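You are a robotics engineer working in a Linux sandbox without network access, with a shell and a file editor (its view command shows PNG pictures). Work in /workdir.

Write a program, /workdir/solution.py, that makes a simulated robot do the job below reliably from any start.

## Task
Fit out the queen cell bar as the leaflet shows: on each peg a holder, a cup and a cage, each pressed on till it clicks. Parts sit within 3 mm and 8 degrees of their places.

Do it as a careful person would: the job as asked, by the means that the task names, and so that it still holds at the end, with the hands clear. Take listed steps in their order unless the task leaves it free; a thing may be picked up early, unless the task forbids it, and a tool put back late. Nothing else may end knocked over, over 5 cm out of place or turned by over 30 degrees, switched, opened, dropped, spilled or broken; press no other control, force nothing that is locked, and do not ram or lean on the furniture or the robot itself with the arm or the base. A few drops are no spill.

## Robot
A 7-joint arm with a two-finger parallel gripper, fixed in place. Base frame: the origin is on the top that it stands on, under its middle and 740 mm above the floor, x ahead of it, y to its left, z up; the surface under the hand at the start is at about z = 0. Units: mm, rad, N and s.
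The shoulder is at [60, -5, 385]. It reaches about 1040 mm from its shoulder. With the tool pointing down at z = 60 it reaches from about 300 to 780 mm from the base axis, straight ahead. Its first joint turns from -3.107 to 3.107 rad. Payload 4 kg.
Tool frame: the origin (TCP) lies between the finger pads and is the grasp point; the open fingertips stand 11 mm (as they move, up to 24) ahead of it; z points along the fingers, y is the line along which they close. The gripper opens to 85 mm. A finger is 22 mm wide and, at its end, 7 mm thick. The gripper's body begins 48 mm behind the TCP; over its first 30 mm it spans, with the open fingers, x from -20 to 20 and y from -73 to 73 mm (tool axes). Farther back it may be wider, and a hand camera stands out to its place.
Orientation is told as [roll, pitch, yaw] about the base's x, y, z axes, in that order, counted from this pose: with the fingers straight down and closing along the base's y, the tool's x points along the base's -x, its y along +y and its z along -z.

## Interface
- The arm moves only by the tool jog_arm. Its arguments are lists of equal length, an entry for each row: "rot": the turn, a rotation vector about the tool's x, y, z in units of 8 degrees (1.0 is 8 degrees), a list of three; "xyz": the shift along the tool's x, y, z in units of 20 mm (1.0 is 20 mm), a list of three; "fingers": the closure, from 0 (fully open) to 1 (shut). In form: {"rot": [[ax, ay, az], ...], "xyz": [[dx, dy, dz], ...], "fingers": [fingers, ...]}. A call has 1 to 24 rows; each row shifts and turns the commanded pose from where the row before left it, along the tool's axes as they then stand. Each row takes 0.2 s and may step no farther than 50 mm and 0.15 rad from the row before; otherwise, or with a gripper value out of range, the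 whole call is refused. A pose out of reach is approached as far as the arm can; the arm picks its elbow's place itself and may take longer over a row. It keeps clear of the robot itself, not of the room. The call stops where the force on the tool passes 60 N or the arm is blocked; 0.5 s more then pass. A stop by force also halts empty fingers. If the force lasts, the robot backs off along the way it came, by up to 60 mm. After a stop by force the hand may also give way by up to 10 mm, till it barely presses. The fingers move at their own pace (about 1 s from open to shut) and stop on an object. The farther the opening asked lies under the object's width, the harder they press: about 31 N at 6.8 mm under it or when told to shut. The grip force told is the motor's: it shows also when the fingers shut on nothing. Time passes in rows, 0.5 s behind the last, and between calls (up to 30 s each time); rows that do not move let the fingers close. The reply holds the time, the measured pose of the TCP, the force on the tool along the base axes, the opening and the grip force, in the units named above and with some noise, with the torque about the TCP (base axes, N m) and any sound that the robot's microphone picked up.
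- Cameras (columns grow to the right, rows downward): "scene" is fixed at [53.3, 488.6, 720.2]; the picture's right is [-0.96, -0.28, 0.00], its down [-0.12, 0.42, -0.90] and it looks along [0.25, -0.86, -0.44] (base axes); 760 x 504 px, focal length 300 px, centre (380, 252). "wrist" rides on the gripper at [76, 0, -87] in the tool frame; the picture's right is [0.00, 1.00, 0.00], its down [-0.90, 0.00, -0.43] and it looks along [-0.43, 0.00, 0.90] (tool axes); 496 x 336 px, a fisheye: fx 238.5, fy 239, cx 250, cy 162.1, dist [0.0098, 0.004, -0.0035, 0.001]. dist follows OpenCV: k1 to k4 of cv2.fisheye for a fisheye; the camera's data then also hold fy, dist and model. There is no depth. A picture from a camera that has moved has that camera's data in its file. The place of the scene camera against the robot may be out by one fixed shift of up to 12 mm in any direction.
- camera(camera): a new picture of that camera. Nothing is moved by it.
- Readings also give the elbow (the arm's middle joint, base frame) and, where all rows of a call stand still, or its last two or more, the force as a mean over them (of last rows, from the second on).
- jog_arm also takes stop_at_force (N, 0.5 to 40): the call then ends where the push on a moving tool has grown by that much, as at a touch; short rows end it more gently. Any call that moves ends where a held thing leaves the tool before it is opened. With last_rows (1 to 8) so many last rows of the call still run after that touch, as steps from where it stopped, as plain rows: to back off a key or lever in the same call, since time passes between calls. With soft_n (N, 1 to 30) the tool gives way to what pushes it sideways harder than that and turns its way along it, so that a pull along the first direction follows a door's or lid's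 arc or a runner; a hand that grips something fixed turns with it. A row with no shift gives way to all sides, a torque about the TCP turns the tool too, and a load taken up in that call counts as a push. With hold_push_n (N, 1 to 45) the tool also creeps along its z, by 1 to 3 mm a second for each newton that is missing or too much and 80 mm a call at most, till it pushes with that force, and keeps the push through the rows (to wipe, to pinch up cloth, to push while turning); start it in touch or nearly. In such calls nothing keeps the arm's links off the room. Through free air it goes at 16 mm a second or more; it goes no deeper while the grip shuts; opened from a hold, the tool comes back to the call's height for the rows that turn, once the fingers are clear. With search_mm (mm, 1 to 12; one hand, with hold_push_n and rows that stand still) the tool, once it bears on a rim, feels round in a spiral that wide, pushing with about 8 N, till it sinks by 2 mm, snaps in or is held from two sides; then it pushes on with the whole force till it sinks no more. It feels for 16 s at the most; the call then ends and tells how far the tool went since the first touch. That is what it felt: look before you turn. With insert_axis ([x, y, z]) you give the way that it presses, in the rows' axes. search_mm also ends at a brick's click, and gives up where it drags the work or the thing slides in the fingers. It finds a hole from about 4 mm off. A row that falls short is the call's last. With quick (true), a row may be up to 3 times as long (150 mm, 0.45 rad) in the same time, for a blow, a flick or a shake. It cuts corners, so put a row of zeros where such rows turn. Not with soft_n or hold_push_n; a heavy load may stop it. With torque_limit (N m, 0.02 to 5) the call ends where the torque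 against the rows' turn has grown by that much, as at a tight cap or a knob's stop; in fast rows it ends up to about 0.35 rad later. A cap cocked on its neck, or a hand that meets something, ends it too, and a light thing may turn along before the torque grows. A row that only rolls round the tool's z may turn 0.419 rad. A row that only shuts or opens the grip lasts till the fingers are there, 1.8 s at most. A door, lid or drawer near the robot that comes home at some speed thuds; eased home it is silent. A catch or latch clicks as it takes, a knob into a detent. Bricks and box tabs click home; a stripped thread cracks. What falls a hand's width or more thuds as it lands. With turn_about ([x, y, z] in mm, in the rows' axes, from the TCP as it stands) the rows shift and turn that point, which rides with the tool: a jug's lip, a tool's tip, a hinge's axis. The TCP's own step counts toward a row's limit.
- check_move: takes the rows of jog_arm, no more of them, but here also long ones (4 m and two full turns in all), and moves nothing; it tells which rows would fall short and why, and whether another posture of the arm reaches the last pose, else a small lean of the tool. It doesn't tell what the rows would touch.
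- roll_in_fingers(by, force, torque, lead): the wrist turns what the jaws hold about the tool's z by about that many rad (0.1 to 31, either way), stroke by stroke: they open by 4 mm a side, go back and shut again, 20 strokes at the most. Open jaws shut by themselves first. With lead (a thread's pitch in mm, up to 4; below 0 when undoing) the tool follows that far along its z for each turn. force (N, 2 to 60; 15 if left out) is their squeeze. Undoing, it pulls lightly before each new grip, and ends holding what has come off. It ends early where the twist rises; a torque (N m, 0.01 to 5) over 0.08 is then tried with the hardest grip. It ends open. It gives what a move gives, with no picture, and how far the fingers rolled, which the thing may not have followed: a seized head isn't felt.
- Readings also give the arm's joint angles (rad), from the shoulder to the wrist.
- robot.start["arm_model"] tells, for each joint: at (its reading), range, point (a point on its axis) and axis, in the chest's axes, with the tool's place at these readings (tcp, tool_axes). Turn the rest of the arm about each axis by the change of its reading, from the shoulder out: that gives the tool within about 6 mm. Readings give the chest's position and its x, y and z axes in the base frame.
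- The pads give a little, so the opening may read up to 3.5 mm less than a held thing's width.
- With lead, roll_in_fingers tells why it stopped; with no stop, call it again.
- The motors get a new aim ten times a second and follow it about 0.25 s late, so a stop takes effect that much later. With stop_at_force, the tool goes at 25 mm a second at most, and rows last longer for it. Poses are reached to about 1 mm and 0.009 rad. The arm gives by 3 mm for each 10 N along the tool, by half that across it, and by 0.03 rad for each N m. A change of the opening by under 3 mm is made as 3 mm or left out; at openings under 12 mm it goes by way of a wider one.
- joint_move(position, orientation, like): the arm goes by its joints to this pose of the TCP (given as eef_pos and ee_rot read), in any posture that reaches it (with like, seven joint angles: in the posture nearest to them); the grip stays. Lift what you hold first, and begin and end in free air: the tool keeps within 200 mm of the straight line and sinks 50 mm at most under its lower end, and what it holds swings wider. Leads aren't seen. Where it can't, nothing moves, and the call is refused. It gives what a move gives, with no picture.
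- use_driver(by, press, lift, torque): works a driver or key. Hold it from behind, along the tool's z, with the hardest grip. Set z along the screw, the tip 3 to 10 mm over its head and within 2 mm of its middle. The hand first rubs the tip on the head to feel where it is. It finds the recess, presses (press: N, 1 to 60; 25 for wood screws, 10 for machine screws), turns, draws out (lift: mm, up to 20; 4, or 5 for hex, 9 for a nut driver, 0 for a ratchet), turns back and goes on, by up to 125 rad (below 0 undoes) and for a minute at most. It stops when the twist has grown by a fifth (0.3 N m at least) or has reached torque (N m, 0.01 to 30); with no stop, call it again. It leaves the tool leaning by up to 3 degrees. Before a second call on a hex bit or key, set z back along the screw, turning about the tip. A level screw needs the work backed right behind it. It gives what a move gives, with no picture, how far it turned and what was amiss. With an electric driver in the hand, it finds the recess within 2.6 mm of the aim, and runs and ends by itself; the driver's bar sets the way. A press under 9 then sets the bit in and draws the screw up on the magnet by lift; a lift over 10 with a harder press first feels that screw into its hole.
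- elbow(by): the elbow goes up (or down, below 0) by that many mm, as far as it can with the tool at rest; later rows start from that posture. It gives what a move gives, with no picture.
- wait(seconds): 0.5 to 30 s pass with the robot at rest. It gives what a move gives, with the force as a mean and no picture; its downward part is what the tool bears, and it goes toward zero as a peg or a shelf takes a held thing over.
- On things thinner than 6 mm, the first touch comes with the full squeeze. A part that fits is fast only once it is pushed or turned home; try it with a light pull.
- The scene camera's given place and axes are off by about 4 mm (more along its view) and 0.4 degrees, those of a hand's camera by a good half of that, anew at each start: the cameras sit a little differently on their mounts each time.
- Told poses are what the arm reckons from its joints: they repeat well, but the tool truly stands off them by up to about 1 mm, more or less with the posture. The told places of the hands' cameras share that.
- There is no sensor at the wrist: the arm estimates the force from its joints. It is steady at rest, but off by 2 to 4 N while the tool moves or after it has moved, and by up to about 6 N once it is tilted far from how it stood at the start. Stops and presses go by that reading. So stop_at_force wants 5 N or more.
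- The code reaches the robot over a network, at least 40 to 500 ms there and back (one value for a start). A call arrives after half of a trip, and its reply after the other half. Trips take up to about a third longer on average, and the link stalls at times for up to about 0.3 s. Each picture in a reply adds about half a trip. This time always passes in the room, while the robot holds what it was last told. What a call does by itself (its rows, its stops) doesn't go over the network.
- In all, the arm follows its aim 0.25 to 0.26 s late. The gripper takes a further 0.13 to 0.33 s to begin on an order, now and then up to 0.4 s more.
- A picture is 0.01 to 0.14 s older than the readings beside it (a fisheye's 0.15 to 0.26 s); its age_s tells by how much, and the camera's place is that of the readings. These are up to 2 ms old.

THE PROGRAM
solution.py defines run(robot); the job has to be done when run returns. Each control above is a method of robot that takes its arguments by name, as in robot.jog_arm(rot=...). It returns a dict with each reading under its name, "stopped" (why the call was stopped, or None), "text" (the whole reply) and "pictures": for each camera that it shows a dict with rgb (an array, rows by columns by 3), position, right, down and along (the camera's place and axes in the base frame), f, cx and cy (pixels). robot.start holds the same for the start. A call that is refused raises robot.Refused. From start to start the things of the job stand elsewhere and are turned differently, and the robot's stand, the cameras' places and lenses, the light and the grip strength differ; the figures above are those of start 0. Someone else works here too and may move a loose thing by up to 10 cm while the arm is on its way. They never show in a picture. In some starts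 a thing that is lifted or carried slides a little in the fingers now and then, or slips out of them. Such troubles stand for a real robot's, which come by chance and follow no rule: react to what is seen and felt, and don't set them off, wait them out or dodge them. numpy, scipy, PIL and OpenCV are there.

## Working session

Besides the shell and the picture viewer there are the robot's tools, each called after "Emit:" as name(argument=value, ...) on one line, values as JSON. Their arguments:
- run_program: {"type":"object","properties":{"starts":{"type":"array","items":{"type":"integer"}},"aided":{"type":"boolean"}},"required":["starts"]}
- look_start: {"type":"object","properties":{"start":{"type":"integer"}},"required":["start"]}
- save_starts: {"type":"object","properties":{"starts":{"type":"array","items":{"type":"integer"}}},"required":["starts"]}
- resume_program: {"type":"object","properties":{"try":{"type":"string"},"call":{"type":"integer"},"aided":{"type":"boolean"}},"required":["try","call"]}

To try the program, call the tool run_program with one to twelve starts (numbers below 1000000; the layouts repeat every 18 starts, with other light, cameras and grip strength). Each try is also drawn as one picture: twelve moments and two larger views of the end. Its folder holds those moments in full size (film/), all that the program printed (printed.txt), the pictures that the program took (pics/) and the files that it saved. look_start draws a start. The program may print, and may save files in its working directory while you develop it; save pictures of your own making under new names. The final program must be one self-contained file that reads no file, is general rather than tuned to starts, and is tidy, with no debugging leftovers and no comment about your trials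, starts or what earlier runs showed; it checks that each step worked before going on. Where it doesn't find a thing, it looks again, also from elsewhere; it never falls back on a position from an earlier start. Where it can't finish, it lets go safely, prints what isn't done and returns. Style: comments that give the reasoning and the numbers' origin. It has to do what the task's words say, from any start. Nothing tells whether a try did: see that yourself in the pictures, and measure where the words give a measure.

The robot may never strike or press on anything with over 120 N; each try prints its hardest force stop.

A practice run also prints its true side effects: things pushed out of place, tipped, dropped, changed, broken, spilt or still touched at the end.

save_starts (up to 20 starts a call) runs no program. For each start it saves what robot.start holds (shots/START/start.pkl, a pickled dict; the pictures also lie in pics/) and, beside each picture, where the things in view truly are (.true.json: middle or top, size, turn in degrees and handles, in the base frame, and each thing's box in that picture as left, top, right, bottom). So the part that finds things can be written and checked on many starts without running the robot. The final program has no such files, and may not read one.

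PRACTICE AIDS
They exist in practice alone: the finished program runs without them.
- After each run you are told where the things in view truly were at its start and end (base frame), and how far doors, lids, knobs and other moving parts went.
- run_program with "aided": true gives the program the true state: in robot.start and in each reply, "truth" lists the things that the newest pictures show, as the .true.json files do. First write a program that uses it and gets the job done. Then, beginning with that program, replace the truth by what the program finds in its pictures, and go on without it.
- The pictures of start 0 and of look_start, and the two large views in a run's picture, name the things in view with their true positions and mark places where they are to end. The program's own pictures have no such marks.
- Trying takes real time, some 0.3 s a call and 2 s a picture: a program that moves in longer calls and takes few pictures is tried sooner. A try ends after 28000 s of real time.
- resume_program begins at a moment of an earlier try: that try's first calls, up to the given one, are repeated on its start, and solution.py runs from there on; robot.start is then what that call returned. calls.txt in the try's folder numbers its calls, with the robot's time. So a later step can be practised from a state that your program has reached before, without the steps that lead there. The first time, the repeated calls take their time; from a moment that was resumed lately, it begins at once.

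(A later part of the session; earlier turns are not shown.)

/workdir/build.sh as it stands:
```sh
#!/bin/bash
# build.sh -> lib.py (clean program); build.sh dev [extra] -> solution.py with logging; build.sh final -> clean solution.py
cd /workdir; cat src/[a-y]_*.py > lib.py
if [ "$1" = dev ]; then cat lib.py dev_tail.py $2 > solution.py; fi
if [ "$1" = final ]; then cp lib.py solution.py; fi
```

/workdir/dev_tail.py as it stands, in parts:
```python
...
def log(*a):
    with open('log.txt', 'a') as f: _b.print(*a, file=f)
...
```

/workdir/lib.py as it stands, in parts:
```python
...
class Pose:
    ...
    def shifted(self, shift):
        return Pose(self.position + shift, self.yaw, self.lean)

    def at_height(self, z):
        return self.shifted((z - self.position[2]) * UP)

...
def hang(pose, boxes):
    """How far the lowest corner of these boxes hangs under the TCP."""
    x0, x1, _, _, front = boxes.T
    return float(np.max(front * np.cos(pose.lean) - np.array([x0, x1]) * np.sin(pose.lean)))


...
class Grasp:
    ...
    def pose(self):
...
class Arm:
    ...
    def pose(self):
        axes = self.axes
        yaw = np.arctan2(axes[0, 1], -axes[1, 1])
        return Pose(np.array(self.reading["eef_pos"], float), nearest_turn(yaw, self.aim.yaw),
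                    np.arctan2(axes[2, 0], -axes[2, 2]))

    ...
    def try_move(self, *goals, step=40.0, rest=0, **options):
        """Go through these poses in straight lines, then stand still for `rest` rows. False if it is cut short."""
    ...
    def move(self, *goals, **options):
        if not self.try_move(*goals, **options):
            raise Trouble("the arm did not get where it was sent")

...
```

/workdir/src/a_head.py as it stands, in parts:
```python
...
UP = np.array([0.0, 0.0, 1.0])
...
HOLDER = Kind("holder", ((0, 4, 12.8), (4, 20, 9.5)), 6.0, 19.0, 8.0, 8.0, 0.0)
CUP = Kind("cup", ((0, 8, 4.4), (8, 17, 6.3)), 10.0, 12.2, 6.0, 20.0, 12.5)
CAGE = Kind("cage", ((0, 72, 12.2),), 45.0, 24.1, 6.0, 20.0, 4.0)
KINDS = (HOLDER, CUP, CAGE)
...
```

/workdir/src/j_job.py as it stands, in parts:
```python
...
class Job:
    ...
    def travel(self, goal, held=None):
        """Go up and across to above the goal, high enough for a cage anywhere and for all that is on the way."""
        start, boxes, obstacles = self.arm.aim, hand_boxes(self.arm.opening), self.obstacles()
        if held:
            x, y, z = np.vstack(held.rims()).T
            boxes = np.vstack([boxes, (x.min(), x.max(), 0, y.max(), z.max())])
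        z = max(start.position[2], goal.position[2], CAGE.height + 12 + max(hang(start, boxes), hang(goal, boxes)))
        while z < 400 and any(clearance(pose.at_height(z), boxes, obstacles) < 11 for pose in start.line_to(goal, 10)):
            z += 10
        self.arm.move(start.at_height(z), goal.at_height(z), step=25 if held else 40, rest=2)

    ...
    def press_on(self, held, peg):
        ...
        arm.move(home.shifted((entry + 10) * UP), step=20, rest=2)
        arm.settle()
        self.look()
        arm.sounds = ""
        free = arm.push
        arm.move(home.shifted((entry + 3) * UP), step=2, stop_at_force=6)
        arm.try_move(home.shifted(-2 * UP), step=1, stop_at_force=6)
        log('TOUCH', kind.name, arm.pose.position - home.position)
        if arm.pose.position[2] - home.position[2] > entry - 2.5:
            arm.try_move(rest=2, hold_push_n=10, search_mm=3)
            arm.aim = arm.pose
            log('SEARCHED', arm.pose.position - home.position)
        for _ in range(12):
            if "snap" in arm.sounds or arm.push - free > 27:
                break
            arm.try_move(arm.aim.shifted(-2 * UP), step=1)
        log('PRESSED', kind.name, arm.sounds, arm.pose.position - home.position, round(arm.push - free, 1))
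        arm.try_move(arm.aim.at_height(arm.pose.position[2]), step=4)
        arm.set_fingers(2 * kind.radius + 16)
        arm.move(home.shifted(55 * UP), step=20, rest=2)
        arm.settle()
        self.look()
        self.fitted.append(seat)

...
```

Emit:
run_program(starts=[1], aided=true)

```text
start 1: the program ran to its end; ended at 657 s after 357 calls; force stops 0; side effects: none; picture: runs/009_start1/film.png
truly, at the start (base frame, mm): cup holder middle [697.0, 62.0, 10.0], turned -112.0 degrees; cell cup middle [741.0, -157.0, 9.0], turned 53.0 degrees; roller cage middle [408.0, -62.0, 36.0], turned -99.0 degrees; cup holder middle [764.0, -81.0, 10.0], turned -72.0 degrees; cell cup middle [319.0, -99.0, 9.0], turned -136.0 degrees; roller cage middle [158.0, -24.0, 36.0], turned 130.0 degrees; cup holder middle [658.0, -63.0, 10.0], turned 58.0 degrees; cell cup middle [473.0, -159.0, 9.0], turned -19.0 degrees; roller cage middle [593.0, -42.0, 36.0], turned -133.0 degrees; cup holder middle [695.0, 6.0, 10.0], turned -173.0 degrees; cell cup middle [356.0, 172.0, 9.0], turned -164.0 degrees; roller cage middle [621.0, 84.0, 36.0], turned 164.0 degrees; cell bar leaflet middle [590.0, -303.0, 133.0], turned -176.0 degrees
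truly, at the end (base frame, mm): roller cage middle [419.0, 15.0, 76.0], turned -89.0 degrees; roller cage middle [581.0, 15.0, 76.0], turned 144.0 degrees; roller cage middle [527.0, 15.0, 76.0], turned -150.0 degrees; roller cage middle [473.0, 15.0, 76.0], turned 156.0 degrees; cell bar leaflet middle [590.0, -303.0, 133.0], turned -176.0 degrees
```

```bash
cd /workdir && grep -E 'HOVER|CLOSE|HELD|TOUCH|SEARCHED|PRESSED|TROUBLE|press_on>look' runs/009_start1/log.txt | cut -c1-200
```

```text
HOVER holder [695.1   7.4  10. ] 1.0 [0.6 0.  0. ]
CLOSE [695.4   7.   10. ] 0.95
HELD [-0.2  0.  20.5] [   0.    0. -100.]
39 press_on>look PIC 15 [('cup holder', [419.0, 15.0, 64.0], 0, [54.0, 74.0])]
TOUCH holder [ 0.7 -0.2  6.2]
SEARCHED [ 0.2 -0.1  3.8]
PRESSED holder snap [ 0.4 -0.   0.2] 12.5
51 press_on>look PIC 16 [('cup holder', [419.0, 15.0, 46.0], 1, [36.0, 56.0])]
HOVER holder [697.1  62.5  10. ] 0.95 [5.6 0.  0. ]
CLOSE [697.4  62.6  10. ] 0.91
HELD [ 0.1 -0.  20. ] [   0.   -0. -100.]
63 press_on>look PIC 20 [('cup holder', [472.0, 15.0, 64.0], 0, [54.0, 74.0])]
TOUCH holder [ 0.8 -0.2  5.8]
SEARCHED [ 1.1 -0.3  0.4]
PRESSED holder snap [ 1.1 -0.3  0.4] 5.5
72 press_on>look PIC 21 [('cup holder', [473.0, 15.0, 47.0], 1, [37.0, 57.0])]
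HOVER holder [763.6 -80.5  10. ] 1.0 [-6.5  0.   0. ]
CLOSE [763.6 -80.6  10. ] 0.91
HELD [-0.6 -0.  20.7] [   0.5    0.  -100. ]
85 press_on>look PIC 25 [('cup holder', [527.0, 16.0, 64.0], 0, [54.0, 74.0])]
TOUCH holder [ 0.1 -0.2  5.9]
SEARCHED [-0.  -0.1  1. ]
PRESSED holder snap [-0.  -0.1  1. ] -1.5
92 press_on>look PIC 26 [('cup holder', [527.0, 15.0, 47.0], 1, [37.0, 57.0])]
HOVER holder [657.8 -62.3  10. ] 1.0 [-15.9   0.    0. ]
CLOSE [657.5 -61.8  10. ] 0.88
HELD [-0.3 -0.  19.6] [   0.6   -0.  -100. ]
106 press_on>look PIC 30 [('cup holder', [582.0, 15.0, 64.0], 0, [54.0, 74.0])]
TOUCH holder [-0.1  0.   5.8]
SEARCHED [-0.   0.5  1.5]
PRESSED holder snap [-0.1  0.6  0. ] 9.3
117 press_on>look PIC 31 [('cup holder', [581.0, 15.0, 46.0], 1, [36.0, 57.0])]
HOVER cup [ 471.9 -158.3    8.5] 1.0 [-21.1   0.    0. ]
CLOSE [ 471.7 -158.5    8.5] 0.91
HELD [ 0.1 -0.  25.7] [   0.5    0.  -100. ]
128 press_on>look PIC 35 [('cell cup', [420.0, 15.0, 74.0], 1, [66.0, 83.0]), ('cup holder', [419.0, 15.0, 46.0], 1, [36.0, 56.0])]
TOUCH cup [-0.1 -0.1  1.9]
PRESSED cup snap [ 0.4 -0.3 -0.6] 13.8
138 press_on>look PIC 36 [('cell cup', [419.0, 15.0, 58.0], 0, [49.0, 66.0]), ('cup holder', [419.0, 15.0, 46.0], 0, [36.0, 56.0])]
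HOVER cup [317.9 -98.2   8.5] 1.0 [-20.8   0.    0. ]
CLOSE [317.9 -98.2   8.5] -1.0
TROUBLE the fingers missed the cup
HOVER cup [355.6 173.    8.5] 1.0 [30.4  0.   0. ]
CLOSE [356.1 172.6   8.5] 0.62
HELD [ 0.2  0.  25.4] [   0.2    0.  -100. ]
176 press_on>look PIC 50 [('cup holder', [473.0, 15.0, 47.0], 1, [37.0, 57.0]), ('cell cup', [473.0, 16.0, 75.0], 1, [67.0, 84.0])]
TOUCH cup [ 0.3 -0.1  2.9]
PRESSED cup snap [ 0.9 -0.2 -0.9] 13.6
188 press_on>look PIC 51 [('cup holder', [473.0, 15.0, 46.0], 0, [36.0, 56.0]), ('cell cup', [473.0, 15.0, 58.0], 0, [49.0, 66.0])]
HOVER cup [ 739.9 -156.8    8.5] 0.99 [47.  0.  0.]
CLOSE [ 740.  -157.1    8.5] 0.85
HELD [ 0.4  0.  26.1] [  -0.5    0.  -100. ]
199 press_on>look PIC 55 [('cell cup', [526.0, 15.0, 75.0], 1, [66.0, 83.0]), ('cup holder', [527.0, 15.0, 47.0], 1, [37.0, 57.0])]
TOUCH cup [ 0.3 -0.3  2.7]
PRESSED cup snap [ 1.7 -0.3 -3.2] 17.0
212 press_on>look PIC 56 [('cell cup', [527.0, 15.0, 58.0], 0, [49.0, 66.0]), ('cup holder', [527.0, 15.0, 46.0], 0, [36.0, 56.0])]
HOVER cup [302.7 -26.9   8.5] 1.0 [ 13.8 -10.    0. ]
CLOSE [302.9 -26.9   8.5] 1.0
HELD [-0.1 -0.  24.8] [-17.7   0.  -98.4]
HOVER cup [476.4 139.9   8.5] 1.0 [18.5  0.   0. ]
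CLOSE [476.7 139.8   8.5] 1.0
HELD [ 0.2  0.  26. ] [   0.4   -0.  -100. ]
238 press_on>look PIC 64 [('cell cup', [581.0, 15.0, 75.0], 1, [66.0, 83.0]), ('cup holder', [581.0, 15.0, 46.0], 1, [36.0, 57.0])]
TOUCH cup [0.1 0.  2.2]
PRESSED cup snap [ 1.2 -0.1 -0.8] 14.8
250 press_on>look PIC 65 [('cell cup', [581.0, 15.0, 58.0], 0, [49.0, 66.0]), ('cup holder', [581.0, 15.0, 46.0], 0, [36.0, 56.0])]
HOVER cage [408.8 -62.2  36. ] 0.99 [-10.   0.   0.]
CLOSE [408.6 -62.2  36. ] 0.7
HELD [-0.1  0.  33.6] [  -0.   -0. -100.]
262 press_on>look PIC 69 [('roller cage', [418.0, 15.0, 102.0], 0, [66.0, 138.0]), ('cup holder', [419.0, 15.0, 46.0], 0, [36.0, 56.0])]
TOUCH cage [ 0.3 -0.1  1.3]
PRESSED cage snap [ 1.4 -0.2 -0.3] 18.4
272 press_on>look PIC 70 [('roller cage', [419.0, 15.0, 76.0], 0, [40.0, 112.0]), ('cup holder', [419.0, 15.0, 46.0], 0, [36.0, 56.0])]
HOVER cage [621.8  85.1  36. ] 0.99 [8.6 0.  0. ]
CLOSE [622.2  85.2  36. ] 0.9
HELD [ 0.4 -0.  32.5] [  -0.3    0.  -100. ]
284 press_on>look PIC 74 [('cup holder', [473.0, 15.0, 46.0], 0, [36.0, 56.0]), ('cell cup', [473.0, 15.0, 58.0], 0, [49.0, 66.0]), ('roller cage', [472.0, 15.0, 102.0], 0, [66.0, 138.0])]
TOUCH cage [ 0.5 -0.   1.2]
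PRESSED cage snap [ 1.6 -0.  -0.5] 15.8
294 press_on>look PIC 75 [('cup holder', [473.0, 15.0, 46.0], 0, [36.0, 56.0]), ('cell cup', [473.0, 15.0, 58.0], 0, [49.0, 66.0]), ('roller cage', [473.0, 15.0, 76.0], 0, [40.0, 112.0])]
HOVER cage [593.4 -41.5  36. ] 0.56 [15.5  0.   0. ]
CLOSE [593.9 -41.7  36. ] 0.76
HELD [ 0.2  0.  32.7] [   0.4   -0.  -100. ]
306 press_on>look PIC 79 [('cup holder', [527.0, 15.0, 46.0], 0, [36.0, 56.0]), ('roller cage', [525.0, 15.0, 102.0], 0, [65.0, 138.0])]
TOUCH cage [0.2 0.1 1.3]
PRESSED cage snap [ 1.9 -0.1 -0.5] 17.8
318 press_on>look PIC 80 [('cup holder', [527.0, 15.0, 46.0], 0, [36.0, 56.0]), ('roller cage', [527.0, 15.0, 76.0], 0, [40.0, 112.0])]
HOVER cage [158.7 -23.5  36. ] 0.25 [-12.9 -30.    0. ]
CLOSE [158.9 -23.7  36. ] 0.04
HELD [ 4.6  0.  31.7] [-50.   -0.  -86.6]
HOVER cage [477.1 140.1  36. ] 0.99 [18.5  0.   0. ]
CLOSE [477.2 139.9  36. ] 0.99
HELD [ 0.1 -0.  33.6] [   0.3    0.  -100. ]
345 press_on>look PIC 88 [('roller cage', [580.0, 15.0, 102.0], 0, [66.0, 138.0]), ('cup holder', [581.0, 15.0, 46.0], 0, [36.0, 56.0])]
TOUCH cage [ 0.8 -0.1  1.4]
PRESSED cage snap [ 2.6  0.5 -0.2] 16.0
356 press_on>look PIC 89 [('roller cage', [581.0, 15.0, 76.0], 0, [40.0, 112.0]), ('cup holder', [581.0, 15.0, 46.0], 0, [36.0, 56.0])]
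```

View /workdir/runs/009_start1/film.png

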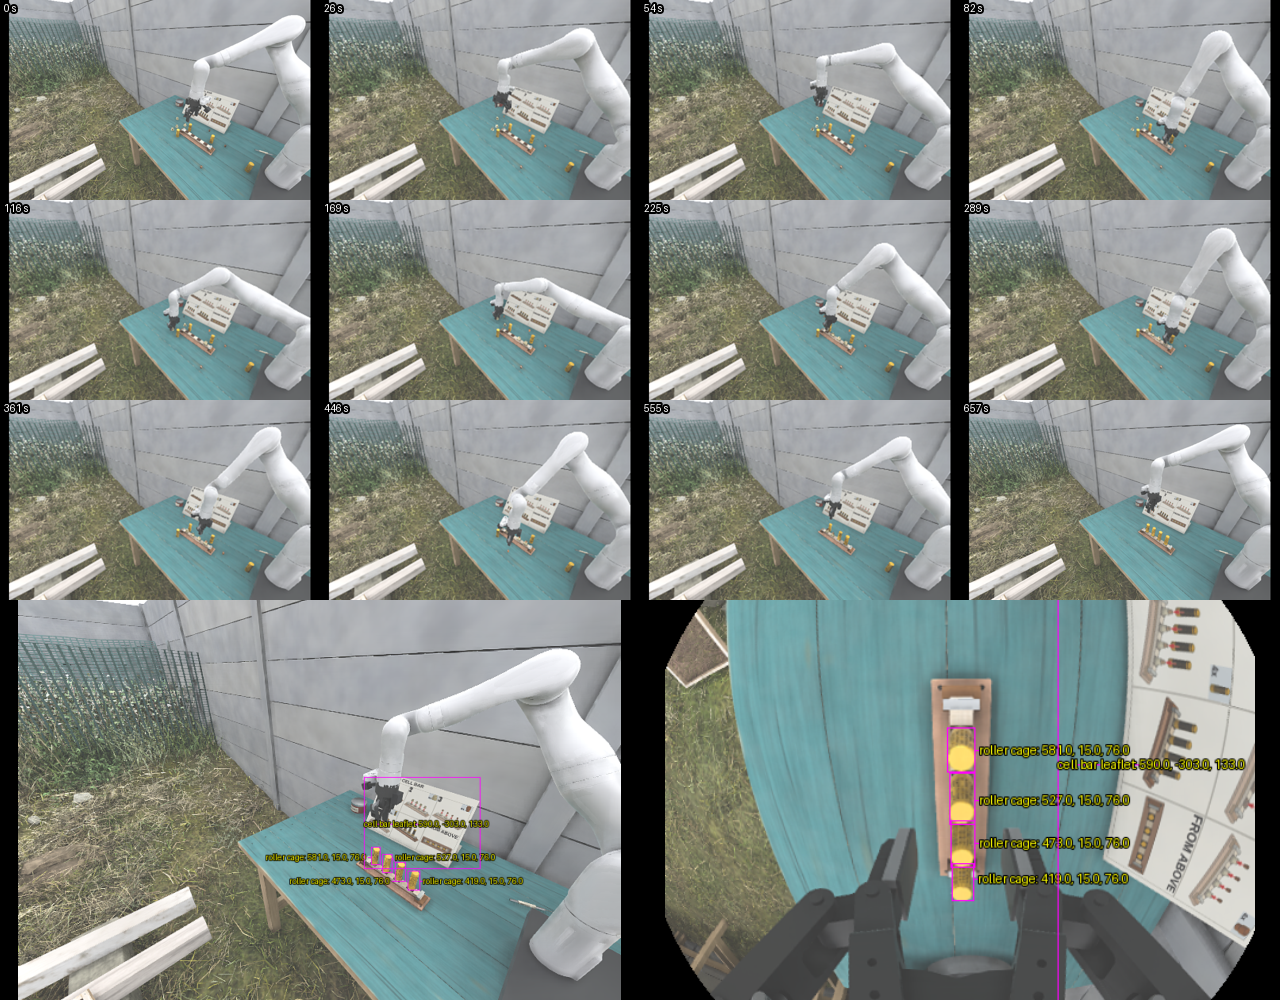

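```bash
cd /workdir; awk '$1>=26 && $1<=52 || $1>=86 && $1<=91 || $1>=200 && $1<=211' runs/009_start1/log.txt | grep -E '^[0-9]' | sed 's/ q \[[^]]*\]//' | cut -c1-330
```

```text
26 first_survey>look_from>look PIC 11 []
27 take>travel 15 t54 [694.3, 6.9, 260.6] [0.0, -0.002, -3.133] F [0.8, -1.4, 0.7] o 37.2 0.1 
28 take>look PIC 12 [('cup holder', [695.0, 6.0, 10.0], 0, [0.0, 20.0])]
29 take 1 t55 [694.8, 7.5, 260.8] [0.0, 0.0, -3.131] F [1.2, -1.8, 0.9] o 37.2 0.2 
30 take 24 t61 [695.5, 6.9, 143.0] [0.002, -0.002, -3.133] F [1.5, -0.9, 1.1] o 37.2 0.0 
31 take 24 t66 [695.5, 7.1, 30.2] [0.0, -0.002, -3.133] F [1.0, -0.8, -0.4] o 37.2 0.0 
32 take 1 t68 [695.6, 7.0, 30.6] [0.0, 0.0, -3.133] F [1.1, -0.6, -0.3] o 37.2 0.0 
33 take>look PIC 13 [('cup holder', [695.0, 6.0, 10.0], 0, [0.0, 20.0])]
34 take>set_fingers 3 t70 [695.6, 7.0, 30.5] [0.0, 0.0, -3.133] F [1.1, -0.9, -0.3] o 19.2 29.9 
35 take 3 t71 [695.6, 7.0, 30.5] [0.0, 0.0, -3.133] F [1.1, -0.7, -0.1] o 19.2 31.2 
36 take>look PIC 14 [('cup holder', [695.0, 7.0, 10.0], 0, [0.0, 20.0])]
37 press_on>travel 18 t76 [419.3, 14.7, 114.5] [0.0, 0.002, -3.142] F [0.7, -0.5, 1.1] o 19.2 30.2 
38 press_on 4 t78 [418.9, 15.4, 84.8] [0.0, 0.002, -3.14] F [1.4, -0.5, 0.3] o 19.2 30.3 
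39 press_on>look PIC 15 [('cup holder', [419.0, 15.0, 64.0], 0, [54.0, 74.0])]
40 press_on 4 t79 [419.1, 15.0, 77.5] [0.0, 0.002, -3.14] F [1.5, 0.3, 1.0] o 19.2 30.3 
41 press_on 14 t82 [419.5, 15.2, 72.7] [0.0, 0.002, -3.14] F [0.9, 0.4, 0.9] o 19.2 30.1 stopped in row 9: the force on the tool changed by as much as was asked; the commanded pose now lies on the row's line, as far along as the tool got
42 press_on 2 t95 [419.0, 15.3, 70.3] [0.016, 0.009, -3.128] F [0.8, -2.0, 0.2] o 18.8 29.4 the tool went since the first touch: [-0.4, 0.5, -2.2] | stopped in row 2: it sank and bears again, or is held from two sides; the commanded pose is now the measured one
43 press_on 3 t96 [419.0, 15.3, 70.3] [0.014, 0.009, -3.128] F [0.2, -1.9, 4.8] o 18.8 29.6 
44 press_on 3 t98 [419.0, 15.3, 70.3] [0.016, 0.009, -3.128] F [-0.8, -1.9, 9.9] o 18.8 29.5 
45 press_on 3 t99 [419.0, 15.3, 70.2] [0.016, 0.009, -3.128] F [-1.5, -1.9, 14.6] o 18.8 29.1 
46 press_on 3 t100 [419.2, 15.4, 66.7] [0.014, 0.009, -3.128] F [-0.6, -1.8, 12.8] o 18.8 29.4 heard: snap
47 press_on 2 t102 [419.2, 15.4, 66.7] [0.014, 0.009, -3.128] F [1.1, -1.6, 3.2] o 18.8 28.9 
48 press_on>set_fingers 3 t103 [419.0, 15.6, 66.2] [0.014, 0.009, -3.128] F [1.4, -1.0, 0.2] o 42.0 0.1 
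49 press_on 5 t105 [418.4, 15.9, 121.2] [0.011, -0.002, 3.138] F [1.0, -0.2, -1.3] o 42.0 0.0 
50 press_on>settle 2 t106 [419.3, 15.6, 121.8] [0.003, 0.004, 3.138] F [1.0, 0.0, -1.8] o 42.0 0.0 
51 press_on>look PIC 16 [('cup holder', [419.0, 15.0, 46.0], 1, [36.0, 56.0])]
52 take>travel 11 t110 [696.8, 62.4, 120.6] [0.009, 0.0, -3.047] F [0.3, 0.5, 0.1] o 37.9 0.0 
86 press_on 4 t181 [527.8, 15.6, 77.9] [-0.002, 0.001, 3.138] F [1.7, 0.3, 1.3] o 19.2 29.8 
87 press_on 14 t184 [527.3, 15.0, 72.6] [-0.002, 0.001, 3.138] F [1.4, -0.4, 1.1] o 19.2 30.1 stopped in row 10: the force on the tool changed by as much as was asked; the commanded pose now lies on the row's line, as far along as the tool got
88 press_on 2 t199 [527.2, 15.1, 67.7] [0.0, -0.003, -3.135] F [1.0, 0.1, -0.2] o 18.8 29.3 the tool went since the first touch: [-0.1, 0.1, -4.5] | heard: snap | stopped in row 2: it sank and bears again, or is held from two sides; the commanded pose is now the measured one
89 press_on 1 t200 [527.2, 15.1, 67.7] [0.002, -0.002, -3.135] F [1.1, 0.2, -0.6] o 18.8 29.4 
90 press_on>set_fingers 3 t202 [527.1, 15.1, 67.7] [0.002, -0.003, -3.135] F [1.1, 0.1, -0.7] o 42.0 0.1 
91 press_on 5 t204 [527.4, 15.0, 121.8] [0.002, 0.0, 3.142] F [1.3, -0.3, -0.8] o 42.0 0.1 
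200 press_on 4 t401 [525.9, 14.6, 94.0] [0.002, 0.002, 3.138] F [0.0, -0.7, 0.9] o 12.4 19.7 
201 press_on 13 t404 [526.5, 14.9, 85.8] [0.002, 0.002, 3.138] F [-0.3, -0.8, 1.0] o 12.4 19.7 stopped in row 12: the force on the tool changed by as much as was asked; the commanded pose now lies on the row's line, as far along as the tool got
202 press_on 3 t406 [526.9, 14.9, 85.7] [0.002, 0.002, 3.138] F [-1.0, -0.7, 4.4] o 12.4 19.2 
203 press_on 3 t407 [526.9, 15.0, 85.6] [0.002, 0.006, 3.138] F [-0.7, -0.9, 8.0] o 12.4 19.1 
204 press_on 3 t408 [527.4, 15.0, 84.7] [0.002, 0.006, 3.138] F [-1.2, -1.4, 11.1] o 12.4 19.4 
205 press_on 3 t410 [527.8, 15.1, 84.4] [0.002, 0.007, 3.138] F [-1.9, -1.3, 13.4] o 12.4 19.2 
206 press_on 3 t411 [528.0, 15.0, 82.6] [0.002, 0.009, 3.138] F [-1.5, -0.7, 13.9] o 12.0 19.9 
207 press_on 3 t412 [528.0, 15.0, 81.2] [0.002, 0.007, 3.14] F [-1.6, -0.7, 14.4] o 12.0 19.9 
208 press_on 3 t414 [527.9, 14.9, 79.9] [0.004, 0.005, 3.138] F [-3.5, -1.2, 17.9] o 12.0 20.5 heard: snap
209 press_on 3 t415 [527.8, 14.9, 79.9] [0.002, 0.007, 3.138] F [2.2, -0.9, 2.0] o 12.0 19.9 
210 press_on>set_fingers 3 t417 [526.1, 14.9, 79.3] [0.002, -0.002, 3.138] F [0.2, -0.9, -0.2] o 28.1 0.0 
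211 press_on 5 t419 [526.0, 15.2, 137.5] [0.002, -0.002, 3.138] F [0.2, -0.8, -0.3] o 28.1 0.1 
```

```bash
cd /workdir && python - <<'E'
s=open('/workdir/src/j_job.py').read()
s=s.replace('''        z = max(start.position[2], goal.position[2], CAGE.height + 12 + max(hang(start, boxes), hang(goal, boxes)))
''','''        z = max(goal.position[2], CAGE.height + 12 + max(hang(start, boxes), hang(goal, boxes)))
''').replace("self.arm.move(start.at_height(z), goal","self.arm.move(start.at_height(max(z, start.position[2])), goal")
s=s.replace("> entry - 2.5:","> entry - 1:")
s=s.replace('''        for _ in range(12):
            if "snap" in arm.sounds or arm.push - free > 27:
                break
            arm.try_move(arm.aim.shifted(-2 * UP), step=1)
''','''        touch = arm.pose.position
        for _ in range(12):
            if arm.push - free > (15 if "snap" in arm.sounds else 27):
                break
            arm.try_move(arm.aim.shifted(-2.5 * UP + (touch - arm.pose.position) * (0.7, 0.7, 0)), step=1)
''')
open('/workdir/src/j_job.py','w').write(s)
s=open('/workdir/src/a_head.py').read()
s=s.replace("10.0, 12.2, 6.0, 20.0, 12.5","10.0, 12.2, 8.0, 20.0, 13.0").replace("24.1, 6.0","24.1, 8.0")
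open('/workdir/src/a_head.py','w').write(s)
E
./build.sh dev
```

```text
(no output)
```

Emit:
run_program(starts=[0,2,3,4,5,6], aided=true)

```text
start 0: the program ran to its end; ended at 577 s after 375 calls; force stops 0; side effects: none; picture: runs/010_start0/film.png
truly, at the start (base frame, mm): cup holder middle [733.0, 55.0, 10.0], turned 11.0 degrees; cell cup middle [457.0, -27.0, 9.0], turned -177.0 degrees; roller cage middle [580.0, 245.0, 36.0], turned -145.0 degrees; cup holder middle [573.0, -95.0, 10.0], turned 79.0 degrees; cell cup middle [337.0, 168.0, 9.0], turned -147.0 degrees; roller cage middle [277.0, -24.0, 36.0], turned -58.0 degrees; cup holder middle [753.0, -161.0, 10.0], turned 99.0 degrees; cell cup middle [591.0, -21.0, 9.0], turned 2.0 degrees; roller cage middle [393.0, 130.0, 36.0], turned -149.0 degrees; cup holder middle [620.0, -90.0, 10.0], turned 119.0 degrees; cell cup middle [377.0, -75.0, 9.0], turned 54.0 degrees; roller cage middle [457.0, 15.0, 36.0], turned -81.0 degrees; cell bar leaflet middle [497.0, -254.0, 133.0], turned -176.0 degrees
truly, at the end (base frame, mm): cell cup middle [581.0, 65.0, 58.0], turned -96.0 degrees; roller cage middle [473.0, 65.0, 76.0], turned -170.0 degrees; cell cup middle [527.0, 65.0, 58.0], turned -161.0 degrees; roller cage middle [277.0, -24.0, 36.0], turned -58.0 degrees; cup holder middle [581.0, 65.0, 46.0], turned -169.0 degrees; roller cage middle [419.0, 65.0, 76.0], turned -169.0 degrees; cup holder middle [527.0, 65.0, 46.0], turned 128.0 degrees; roller cage middle [457.0, 15.0, 36.0], turned -81.0 degrees; cell bar leaflet middle [497.0, -254.0, 133.0], turned -176.0 degrees; grafting tool middle [99.0, -210.0, 4.0], turned -156.0 degrees
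gave up

start 2: the program ran to its end; ended at 597 s after 351 calls; force stops 0; side effects: none; picture: runs/010_start2/film.png
truly, at the start (base frame, mm): cup holder middle [473.0, 85.0, 10.0], turned -118.0 degrees; cell cup middle [396.0, 25.0, 9.0], turned -126.0 degrees; roller cage middle [372.0, -162.0, 36.0], turned -167.0 degrees; cup holder middle [487.0, -172.0, 10.0], turned -55.0 degrees; cell cup middle [766.0, -54.0, 9.0], turned 133.0 degrees; roller cage middle [249.0, -59.0, 36.0], turned 129.0 degrees; cup holder middle [666.0, -174.0, 10.0], turned 152.0 degrees; cell cup middle [490.0, 19.0, 9.0], turned -16.0 degrees; roller cage middle [563.0, -83.0, 36.0], turned -171.0 degrees; cup holder middle [655.0, -12.0, 10.0], turned 113.0 degrees; cell cup middle [540.0, 82.0, 9.0], turned 45.0 degrees; roller cage middle [164.0, -41.0, 36.0], turned 114.0 degrees; cell bar leaflet middle [508.0, -352.0, 133.0], turned -179.0 degrees; grafting tool middle [49.0, -310.0, 4.0], turned -156.0 degrees
truly, at the end (base frame, mm): cup holder middle [423.0, -35.0, 46.0], turned -130.0 degrees; cell cup middle [477.0, -35.0, 59.0], turned 164.0 degrees; roller cage middle [369.0, -35.0, 76.0], turned -141.0 degrees; cup holder middle [477.0, -35.0, 46.0], turned -36.0 degrees; cell cup middle [423.0, -35.0, 59.0], turned 135.0 degrees; roller cage middle [249.0, -59.0, 36.0], turned 129.0 degrees; cup holder middle [531.0, -35.0, 46.0], turned 173.0 degrees; cell cup middle [531.0, -35.0, 59.0], turned -105.0 degrees; roller cage middle [563.0, -83.0, 36.0], turned -171.0 degrees; roller cage middle [164.0, -41.0, 36.0], turned 114.0 degrees; cell bar leaflet middle [508.0, -352.0, 133.0], turned -179.0 degrees; grafting tool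 middle [49.0, -310.0, 4.0], turned -156.0 degrees
gave up

start 3: the program ran to its end; ended at 539 s after 327 calls; force stops 0; side effects: none; picture: runs/010_start3/film.png
truly, at the start (base frame, mm): cup holder middle [215.0, 515.0, 10.0], turned 63.0 degrees; cell cup middle [501.0, 555.0, 9.0], turned -147.0 degrees; roller cage middle [280.0, 541.0, 36.0], turned 97.0 degrees; cup holder middle [530.0, 531.0, 10.0], turned 130.0 degrees; cell cup middle [299.0, 315.0, 9.0], turned 12.0 degrees; roller cage middle [264.0, 226.0, 36.0], turned 15.0 degrees; cup holder middle [397.0, 401.0, 10.0], turned 175.0 degrees; cell cup middle [333.0, 558.0, 9.0], turned -81.0 degrees; roller cage middle [163.0, 207.0, 36.0], turned 77.0 degrees; cup holder middle [435.0, 545.0, 10.0], turned -23.0 degrees; cell cup middle [225.0, 191.0, 9.0], turned -92.0 degrees; roller cage middle [415.0, 346.0, 36.0], turned 173.0 degrees; cell bar leaflet middle [595.0, 252.0, 133.0], turned -135.0 degrees
truly, at the end (base frame, mm): roller cage middle [327.0, 419.0, 76.0], turned 73.0 degrees; roller cage middle [250.0, 342.0, 76.0], turned 12.0 degrees; roller cage middle [365.0, 457.0, 76.0], turned 115.0 degrees; roller cage middle [288.0, 381.0, 76.0], turned 173.0 degrees; cell bar leaflet middle [595.0, 252.0, 133.0], turned -135.0 degrees

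start 4: the program ran to its end; ended at 568 s after 378 calls; force stops 0; side effects: none; picture: runs/010_start4/film.png
truly, at the start (base frame, mm): cup holder middle [627.0, -116.0, 10.0], turned 78.0 degrees; roller cage middle [308.0, 39.0, 36.0], turned 12.0 degrees; cup holder middle [544.0, -70.0, 10.0], turned 54.0 degrees; cell cup middle [336.0, -99.0, 9.0], turned 53.0 degrees; roller cage middle [521.0, 101.0, 36.0], turned -174.0 degrees; cup holder middle [690.0, 79.0, 10.0], turned -142.0 degrees; cell cup middle [608.0, -37.0, 9.0], turned -100.0 degrees; roller cage middle [283.0, -130.0, 36.0], turned 31.0 degrees; cup holder middle [717.0, -7.0, 10.0], turned 27.0 degrees; cell cup middle [526.0, -124.0, 9.0], turned 178.0 degrees; roller cage middle [470.0, -118.0, 36.0], turned -29.0 degrees; cell bar leaflet middle [513.0, -315.0, 133.0], turned 178.0 degrees; grafting tool middle [99.0, -260.0, 4.0], turned -156.0 degrees
truly, at the end (base frame, mm): roller cage middle [580.0, 15.0, 76.0], turned -10.0 degrees; roller cage middle [473.0, 15.0, 76.0], turned 173.0 degrees; roller cage middle [527.0, 15.0, 76.0], turned 63.0 degrees; roller cage middle [419.0, 15.0, 76.0], turned -14.0 degrees; cell bar leaflet middle [513.0, -315.0, 133.0], turned 178.0 degrees

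start 5: the program ran to its end; ended at 540 s after 346 calls; force stops 0; side effects: none; picture: runs/010_start5/film.png
truly, at the start (base frame, mm): cup holder middle [616.0, -51.0, 10.0], turned 169.0 degrees; cell cup middle [684.0, 35.0, 9.0], turned -125.0 degrees; roller cage middle [461.0, 214.0, 36.0], turned 135.0 degrees; cup holder middle [809.0, 124.0, 10.0], turned 2.0 degrees; cell cup middle [514.0, 235.0, 9.0], turned 135.0 degrees; roller cage middle [193.0, 221.0, 36.0], turned -94.0 degrees; cup holder middle [737.0, 181.0, 10.0], turned -45.0 degrees; cell cup middle [446.0, -75.0, 9.0], turned -143.0 degrees; roller cage middle [293.0, 159.0, 36.0], turned 145.0 degrees; cup holder middle [696.0, -66.0, 10.0], turned -90.0 degrees; cell cup middle [431.0, 343.0, 9.0], turned 18.0 degrees; roller cage middle [490.0, 291.0, 36.0], turned -73.0 degrees; cell bar leaflet middle [447.0, -221.0, 133.0], turned -179.0 degrees
truly, at the end (base frame, mm): roller cage middle [419.0, 115.0, 76.0], turned 111.0 degrees; roller cage middle [581.0, 115.0, 76.0], turned -144.0 degrees; roller cage middle [473.0, 115.0, 76.0], turned 111.0 degrees; roller cage middle [527.0, 115.0, 76.0], turned -111.0 degrees; cell bar leaflet middle [447.0, -221.0, 133.0], turned -179.0 degrees

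start 6: the program ran to its end; ended at 620 s after 337 calls; force stops 0; side effects: none; picture: runs/010_start6/film.png
truly, at the start (base frame, mm): cup holder middle [695.0, 38.0, 10.0], turned -175.0 degrees; cell cup middle [573.0, -118.0, 9.0], turned -81.0 degrees; roller cage middle [435.0, 120.0, 36.0], turned -97.0 degrees; cup holder middle [540.0, -14.0, 10.0], turned 128.0 degrees; cell cup middle [408.0, 12.0, 9.0], turned -28.0 degrees; roller cage middle [207.0, 2.0, 36.0], turned 85.0 degrees; cup holder middle [742.0, -114.0, 10.0], turned 133.0 degrees; cell cup middle [689.0, 128.0, 9.0], turned -3.0 degrees; roller cage middle [506.0, 119.0, 36.0], turned -46.0 degrees; cup holder middle [630.0, -62.0, 10.0], turned -170.0 degrees; cell cup middle [465.0, -36.0, 9.0], turned -32.0 degrees; roller cage middle [290.0, 7.0, 36.0], turned 30.0 degrees; cell bar leaflet middle [486.0, -294.0, 133.0], turned -180.0 degrees; bee candy tin middle [870.0, -250.0, 30.0], turned 168.0 degrees
truly, at the end (base frame, mm): roller cage middle [369.0, 65.0, 76.0], turned -114.0 degrees; roller cage middle [531.0, 65.0, 76.0], turned 83.0 degrees; roller cage middle [423.0, 65.0, 76.0], turned -63.0 degrees; roller cage middle [477.0, 65.0, 76.0], turned 37.0 degrees; cell bar leaflet middle [486.0, -294.0, 133.0], turned -180.0 degrees
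```

```bash
cd /workdir; cat > summ.py <<'E'
import sys,re,glob
for d in sorted(glob.glob(f'runs/{sys.argv[1]}*'),key=lambda d:int(d.split('start')[1])):
    L=open(d+'/log.txt').read().split('\n'); print('==',d); row=[]
    for l in L:
        if l.startswith(('TOUCH','PRESSED','SEARCHED')):
            v=re.findall(r'-?\d+\.\d*',l)
            row.append({'T':f" {l.split()[1][:2]}:",'P':'>','S':'S'}[l[0]]+v[2]+('' if l[0]!='P' or 'snap' in l else 'NOSNAP'))
        elif l.startswith(('TROUBLE','NOTE','Traceback')) or re.search('heard: (?!snap)|left|slid|slip|REFUSED|out of reach|blocked',l):
            if row: print(''.join(row)); row=[]
            print('   ',re.sub(r' q \[[^]]*\]| \[[^]]*\](?= F)','',l)[:230])
    print(''.join(row))
E
python summ.py 010
```

```text
== runs/010_start0
 ho:6.>-0.7 ho:6.>0. ho:6.3>-0.1 ho:5.7>-0.2 cu:1.3>-0.2 cu:1.5>-0.7 cu:1.1>-0.9 cu:1.8>-0.7 ca:1.5>0.2 ca:1.>-0.4
    TROUBLE the cage is not where it was
    TROUBLE the cage is not where it was
    TROUBLE the cage is not where it was
    TROUBLE the cage is not where it was
    TROUBLE the cage is not where it was

== runs/010_start2
 ho:7.5S1.3>-2. ho:8.S2.1>-1.6 ho:6.1>-2.2 ho:6.2>-1.8 cu:1.6>-3.8NOSNAP cu:1.3>-3.7
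    168 press_on 3 t289 [425.1, -34.8, 80.6] F [0.4, 1.7, 2.6] o 12.0 19.5 heard: pop
 cu:3.9>-3.6NOSNAP cu:1.2>-3.7NOSNAP ca:1.4>-0.2
    TROUBLE the cage is not where it was
    TROUBLE the cage is not where it was
    TROUBLE the cage is not where it was
    TROUBLE the cage is not where it was
    TROUBLE the cage is not where it was

== runs/010_start3
 ho:6.1>-0. ho:6.>-0.1 ho:6.1>-0.2 ho:5.9>-0.6 cu:1.3>-0.3 cu:1.4>-0.4 cu:1.8>0.1 cu:1.5>-0.5 ca:1.2>-0.1 ca:1.2>-0.2 ca:1.>-0.2 ca:1.2>-0.2
== runs/010_start4
 ho:8.S2.5>-1.3 ho:6.>-0.5 ho:5.5>-2. ho:5.8>-0.9
    TROUBLE the cup is not where it was
 cu:1.>-2.7 cu:1.6>-3.6 cu:0.9>-2.2NOSNAP cu:1.6>-2.8NOSNAP ca:1.4>-0.5 ca:1.1>-0. ca:1.2>-0.1 ca:1.3>-0.3
== runs/010_start5
 ho:6.4>0.4 ho:7.5S1.2>-0.1 ho:6.6>0.4 ho:5.6>-0.5 cu:1.8>-4.
    160 press_on 3 t264 [419.0, 115.0, 79.9] F [2.5, 0.0, 1.2] o 12.4 15.0 heard: pop
 cu:1.>-4.4NOSNAP cu:1.3>-4. cu:1.8>-4.3NOSNAP ca:2.>0.5 ca:1.3>-0.2 ca:0.2>-1.1 ca:1.2>-0.3
== runs/010_start6
 ho:5.8>-0.4 ho:6.4>-0.2 ho:6.3>-0.4 ho:6.2>-0.2 cu:1.4>-3.5NOSNAP cu:1.1>-3.6NOSNAP cu:0.8>-3.8NOSNAP cu:1.4>-3.3NOSNAP ca:1.2>0.2 ca:1.2>-0.3 ca:1.1>-0.2 ca:1.4>0.
```

```bash
cd /workdir && cat > L <<'E'
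#!/bin/bash
# L run_start from to
awk -v a=$2 -v b=$3 '$1 ~ /^[0-9]+$/ {n=$1} n>=a && n<=b' runs/$1/log.txt | sed 's/ q \[[^]]*\]//; s/the force on the tool changed by as much as was asked.*/TOUCH/' | cut -c1-${4:-210}
E
chmod +x L; ./L 010_start2 157 172; ./L 010_start5 150 164; ./L 010_start2 31 50; for s in 0 2 3 4 5 6; do grep MAP runs/010_start$s/log.txt | head -1 | cut -c1-170; grep -m1 'press_on>travel' runs/010_start$s/log.txt| sed 's/.* o //'; done
```

```text
157 press_on>travel 20 t273 [424.9, -35.1, 119.0] [0.002, -0.003, -3.138] F [0.1, 2.1, 1.0] o 12.0 18.9 
158 press_on 3 t274 [424.6, -34.9, 101.2] [-0.001, 0.0, -3.137] F [-0.7, 0.2, -0.3] o 12.0 19.0 
159 press_on>look PIC 40 [('cup holder', [423.0, -35.0, 46.0], 0, [36.0, 56.0]), ('cell cup', [424.0, -35.0, 75.0], 0, [67.0, 84.0])]
160 press_on 4 t276 [424.7, -35.3, 93.8] [-0.001, 0.0, -3.137] F [-1.2, 0.4, 0.4] o 12.0 19.3 
161 press_on 13 t279 [424.4, -34.7, 84.8] [-0.002, 0.0, -3.138] F [-1.5, 1.3, 0.9] o 12.0 19.5 stopped in row 12: TOUCH
TOUCH cup [0.5 0.7 1.3]
162 press_on 3 t281 [424.4, -34.7, 84.6] [-0.002, 0.0, -3.136] F [-2.1, 1.4, 5.2] o 12.0 19.3 
163 press_on 3 t282 [424.5, -34.7, 84.4] [0.0, 0.0, -3.136] F [-3.5, 1.6, 12.6] o 12.0 19.4 
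164 press_on 3 t283 [425.0, -34.9, 82.5] [0.0, 0.001, -3.136] F [-2.6, 1.3, 11.7] o 12.0 19.7 
165 press_on 3 t285 [425.5, -34.8, 80.6] [0.0, 0.004, -3.137] F [-3.1, 1.5, 12.7] o 12.0 19.4 
166 press_on 3 t286 [425.5, -34.7, 80.1] [-0.001, 0.006, -3.137] F [-3.4, 2.1, 17.0] o 12.0 18.8 
167 press_on 3 t287 [425.3, -34.6, 79.8] [-0.002, 0.007, -3.136] F [-3.3, 2.4, 23.4] o 12.0 19.4 heard: snap
PRESSED cup snap [ 1.4  0.8 -3.7] 23.7
168 press_on 3 t289 [425.1, -34.8, 80.6] [-0.001, 0.004, -3.137] F [0.4, 1.7, 2.6] o 12.0 19.5 heard: pop
169 press_on>set_fingers 3 t290 [423.1, -35.2, 80.2] [0.0, -0.003, -3.137] F [-0.7, 1.6, 1.5] o 29.2 0.0 
170 press_on 5 t292 [425.3, -35.1, 139.3] [0.002, 0.0, -3.138] F [-2.2, 1.0, 0.4] o 29.2 0.1 
171 press_on>settle 2 t293 [424.1, -35.1, 138.3] [0.002, -0.002, -3.136] F [-1.3, 1.1, 0.2] o 29.2 0.0 
172 press_on>look PIC 41 [('cup holder', [423.0, -35.0, 46.0], 0, [36.0, 56.0]), ('cell cup', [423.0, -35.0, 59.0], 0, [50.0, 67.0])]
150 press_on>look PIC 39 [('cell cup', [420.0, 115.0, 74.0], 0, [66.0, 83.0]), ('cup holder', [419.0, 115.0, 46.0], 1, [36.0, 56.0])]
151 press_on 4 t250 [418.5, 114.9, 93.6] [0.0, -0.002, 3.135] F [-3.1, 1.4, 1.3] o 12.4 15.0 
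152 press_on 13 t253 [418.7, 114.9, 85.2] [-0.002, -0.002, 3.135] F [-3.1, 2.2, -1.1] o 12.4 15.0 stopped in row 13: TOUCH
TOUCH cup [-0.1  0.1  1.8]
153 press_on 3 t255 [418.7, 114.9, 85.1] [-0.002, -0.002, 3.135] F [-3.6, 2.0, 3.4] o 12.4 15.0 
154 press_on 3 t256 [418.8, 114.9, 84.9] [-0.002, 0.0, 3.135] F [-5.0, 1.5, 10.2] o 12.4 15.1 
155 press_on 3 t257 [419.3, 115.1, 82.9] [-0.002, 0.0, 3.135] F [-4.0, -0.4, 12.3] o 12.4 14.9 
156 press_on 3 t258 [419.5, 115.0, 80.8] [-0.002, 0.004, 3.134] F [-3.5, -0.6, 13.2] o 12.4 14.8 
157 press_on 3 t260 [419.5, 114.6, 79.7] [-0.002, 0.004, 3.134] F [-5.1, 0.3, 16.4] o 12.4 15.0 
158 press_on 3 t261 [419.4, 114.6, 79.7] [-0.002, 0.005, 3.134] F [-5.0, -0.8, 21.1] o 12.4 14.6 
159 press_on 3 t262 [419.4, 114.7, 79.4] [0.002, 0.005, 3.133] F [-4.9, -3.0, 25.1] o 12.4 15.0 heard: snap
PRESSED cup snap [ 0.6 -0.1 -4. ] 25.9
160 press_on 3 t264 [419.0, 115.0, 79.9] [0.0, 0.005, 3.133] F [2.5, 0.0, 1.2] o 12.4 15.0 heard: pop
161 press_on>set_fingers 3 t265 [416.6, 115.0, 79.9] [-0.003, -0.003, -3.141] F [-1.5, -0.3, 0.2] o 28.4 0.0 
162 press_on 5 t267 [418.8, 114.7, 139.0] [-0.003, -0.003, -3.141] F [-2.4, 1.3, -0.8] o 28.4 0.1 
163 press_on>look PIC 40 [('cell cup', [419.0, 115.0, 59.0], 0, [50.0, 67.0]), ('cup holder', [419.0, 115.0, 46.0], 0, [36.0, 56.0])]
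164 take>travel 8 t269 [444.5, -76.8, 108.3] [-0.003, 0.002, 3.119] F [-4.2, 1.4, 1.0] o 24.4 0.1 
31 take>look PIC 13 [('cup holder', [655.0, -12.0, 10.0], 0, [0.0, 20.0])]
CLOSE [655.7 -11.7  10. ] 0.77
32 take>set_fingers 3 t62 [656.6, -11.4, 30.3] [-0.002, 0.002, 3.128] F [0.0, 1.0, 1.5] o 19.1 22.0 
33 take 3 t64 [656.6, -11.4, 30.3] [-0.002, 0.002, 3.128] F [0.0, 0.9, 1.5] o 19.1 21.1 
34 take>look PIC 14 [('cup holder', [655.0, -12.0, 10.0], 0, [0.0, 20.0])]
HELD [-0.9  0.  20.3] [   0.2   -0.  -100. ]
35 press_on>travel 18 t68 [371.4, -36.8, 114.2] [0.002, 0.002, -3.138] F [1.0, 0.1, 1.6] o 19.1 21.7 
36 press_on 4 t70 [371.1, -36.4, 83.8] [0.002, 0.002, -3.138] F [0.1, 1.1, 2.5] o 19.1 22.0 
37 press_on>settle 2 t71 [370.7, -35.4, 84.3] [0.002, 0.002, -3.138] F [-0.7, 0.3, 2.1] o 19.1 21.4 
38 press_on>look PIC 15 [('cup holder', [369.0, -36.0, 64.0], 0, [54.0, 74.0])]
39 press_on 4 t73 [370.6, -35.7, 77.3] [0.002, 0.002, -3.137] F [0.1, 0.5, 1.1] o 19.1 21.6 
40 press_on 14 t75 [370.9, -34.8, 73.8] [0.0, 0.002, -3.137] F [1.1, 3.0, 1.2] o 18.9 21.7 stopped in row 6: TOUCH
TOUCH holder [0.6 0.8 7.5]
41 press_on 2 t86 [370.5, -33.6, 67.6] [0.042, 0.03, -3.136] F [-1.4, 1.2, 0.7] o 18.4 21.0 the tool went since the first touch: [-0.6, 1.3, -4.3] | stopped in row 2: it sank and bears again, or is held from tw
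SEARCHED [0.2 2.  1.3]
42 press_on 3 t88 [370.5, -33.6, 67.6] [0.042, 0.03, -3.136] F [-2.2, 0.7, 6.5] o 18.4 21.7 
43 press_on 3 t89 [370.7, -33.8, 67.1] [0.044, 0.03, -3.136] F [-2.9, 0.7, 10.8] o 18.4 21.2 
44 press_on 3 t90 [370.5, -33.7, 65.8] [0.042, 0.032, -3.136] F [-2.8, 0.6, 14.2] o 18.4 21.0 heard: snap
45 press_on 3 t92 [370.7, -33.9, 64.3] [0.042, 0.032, -3.136] F [-3.0, 0.1, 16.9] o 18.4 21.4 
46 press_on 3 t93 [370.7, -33.9, 64.3] [0.042, 0.032, -3.136] F [-3.8, 0.4, 22.4] o 18.9 20.3 
PRESSED holder snap [ 0.4  1.7 -2. ] 20.3
47 press_on 3 t94 [370.7, -33.8, 64.4] [0.044, 0.029, -3.136] F [-0.3, -2.2, -1.5] o 18.9 21.3 
48 press_on>set_fingers 3 t96 [370.5, -33.9, 65.2] [0.044, 0.029, -3.136] F [-1.4, 0.2, 0.7] o 41.2 0.1 
49 press_on 5 t98 [370.5, -32.8, 122.2] [0.045, 0.003, -3.136] F [-0.7, 1.2, 0.3] o 41.2 0.1 
50 press_on>settle 2 t99 [370.8, -34.7, 122.0] [0.019, -0.004, -3.136] F [-1.7, -0.2, 0.0] o 41.2 0.1 
MAP Frame(x=np.float64(499.835111290474), y=np.float64(64.85356482678685), yaw=np.float64(-0.0003853284125399658)) [ 1.3 -0.3  0.2] [-0.5  3.1  6.5] [('holder', array([73
19.0 22.5 q [ 0.1  0.7 -0.1  2.1  0.2  0.4 -0.4] 
MAP Frame(x=np.float64(450.38189046540015), y=np.float64(-35.25318140104405), yaw=np.float64(0.004638083216936187)) [ 0.1 -0.4 -0.9] [ 0.3  6.6 -2.9] [('holder', array([6
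19.1 21.7 q [-0.3  0.6 -0.2  2.3  0.5  0.3 -0.4] 
MAP Frame(x=np.float64(307.2582237566796), y=np.float64(399.3322528820938), yaw=np.float64(0.7846268772662608)) [ 1.5  3.3 -1.6] [-0.7 -1.4 -2. ] [('holder', array([396.3
19.2 44.9 q [ 1.   0.7 -0.1  2.   0.2  0.4 -0.5] 
MAP Frame(x=np.float64(500.9785545452568), y=np.float64(15.877572678588798), yaw=np.float64(0.0009073534860082517)) [-0.3 -0.1  1.4] [-4.2  0.7 -0.7] [('holder', array([5
19.2 20.7 q [-0.1  0.7 -0.1  2.1  0.2  0.4 -0.3] 
MAP Frame(x=np.float64(500.00461149106195), y=np.float64(114.644441931024), yaw=np.float64(-0.0023173264185639315)) [-2.4  1.2 -1.3] [-1.2  0.4  1.9] [('holder', array([7
19.6 21.4 q [ 0.3  0.7 -0.1  2.1  0.1  0.4 -0.4] 
MAP Frame(x=np.float64(449.5563041311675), y=np.float64(64.61150327194383), yaw=np.float64(7.995751062111174e-05)) [0.9 1.5 1.5] [-5.3  0.   3.4] [('holder', array([539.4
18.4 21.1 q [ 0.1  0.6 -0.1  2.3  0.2  0.2 -0.4] 
```

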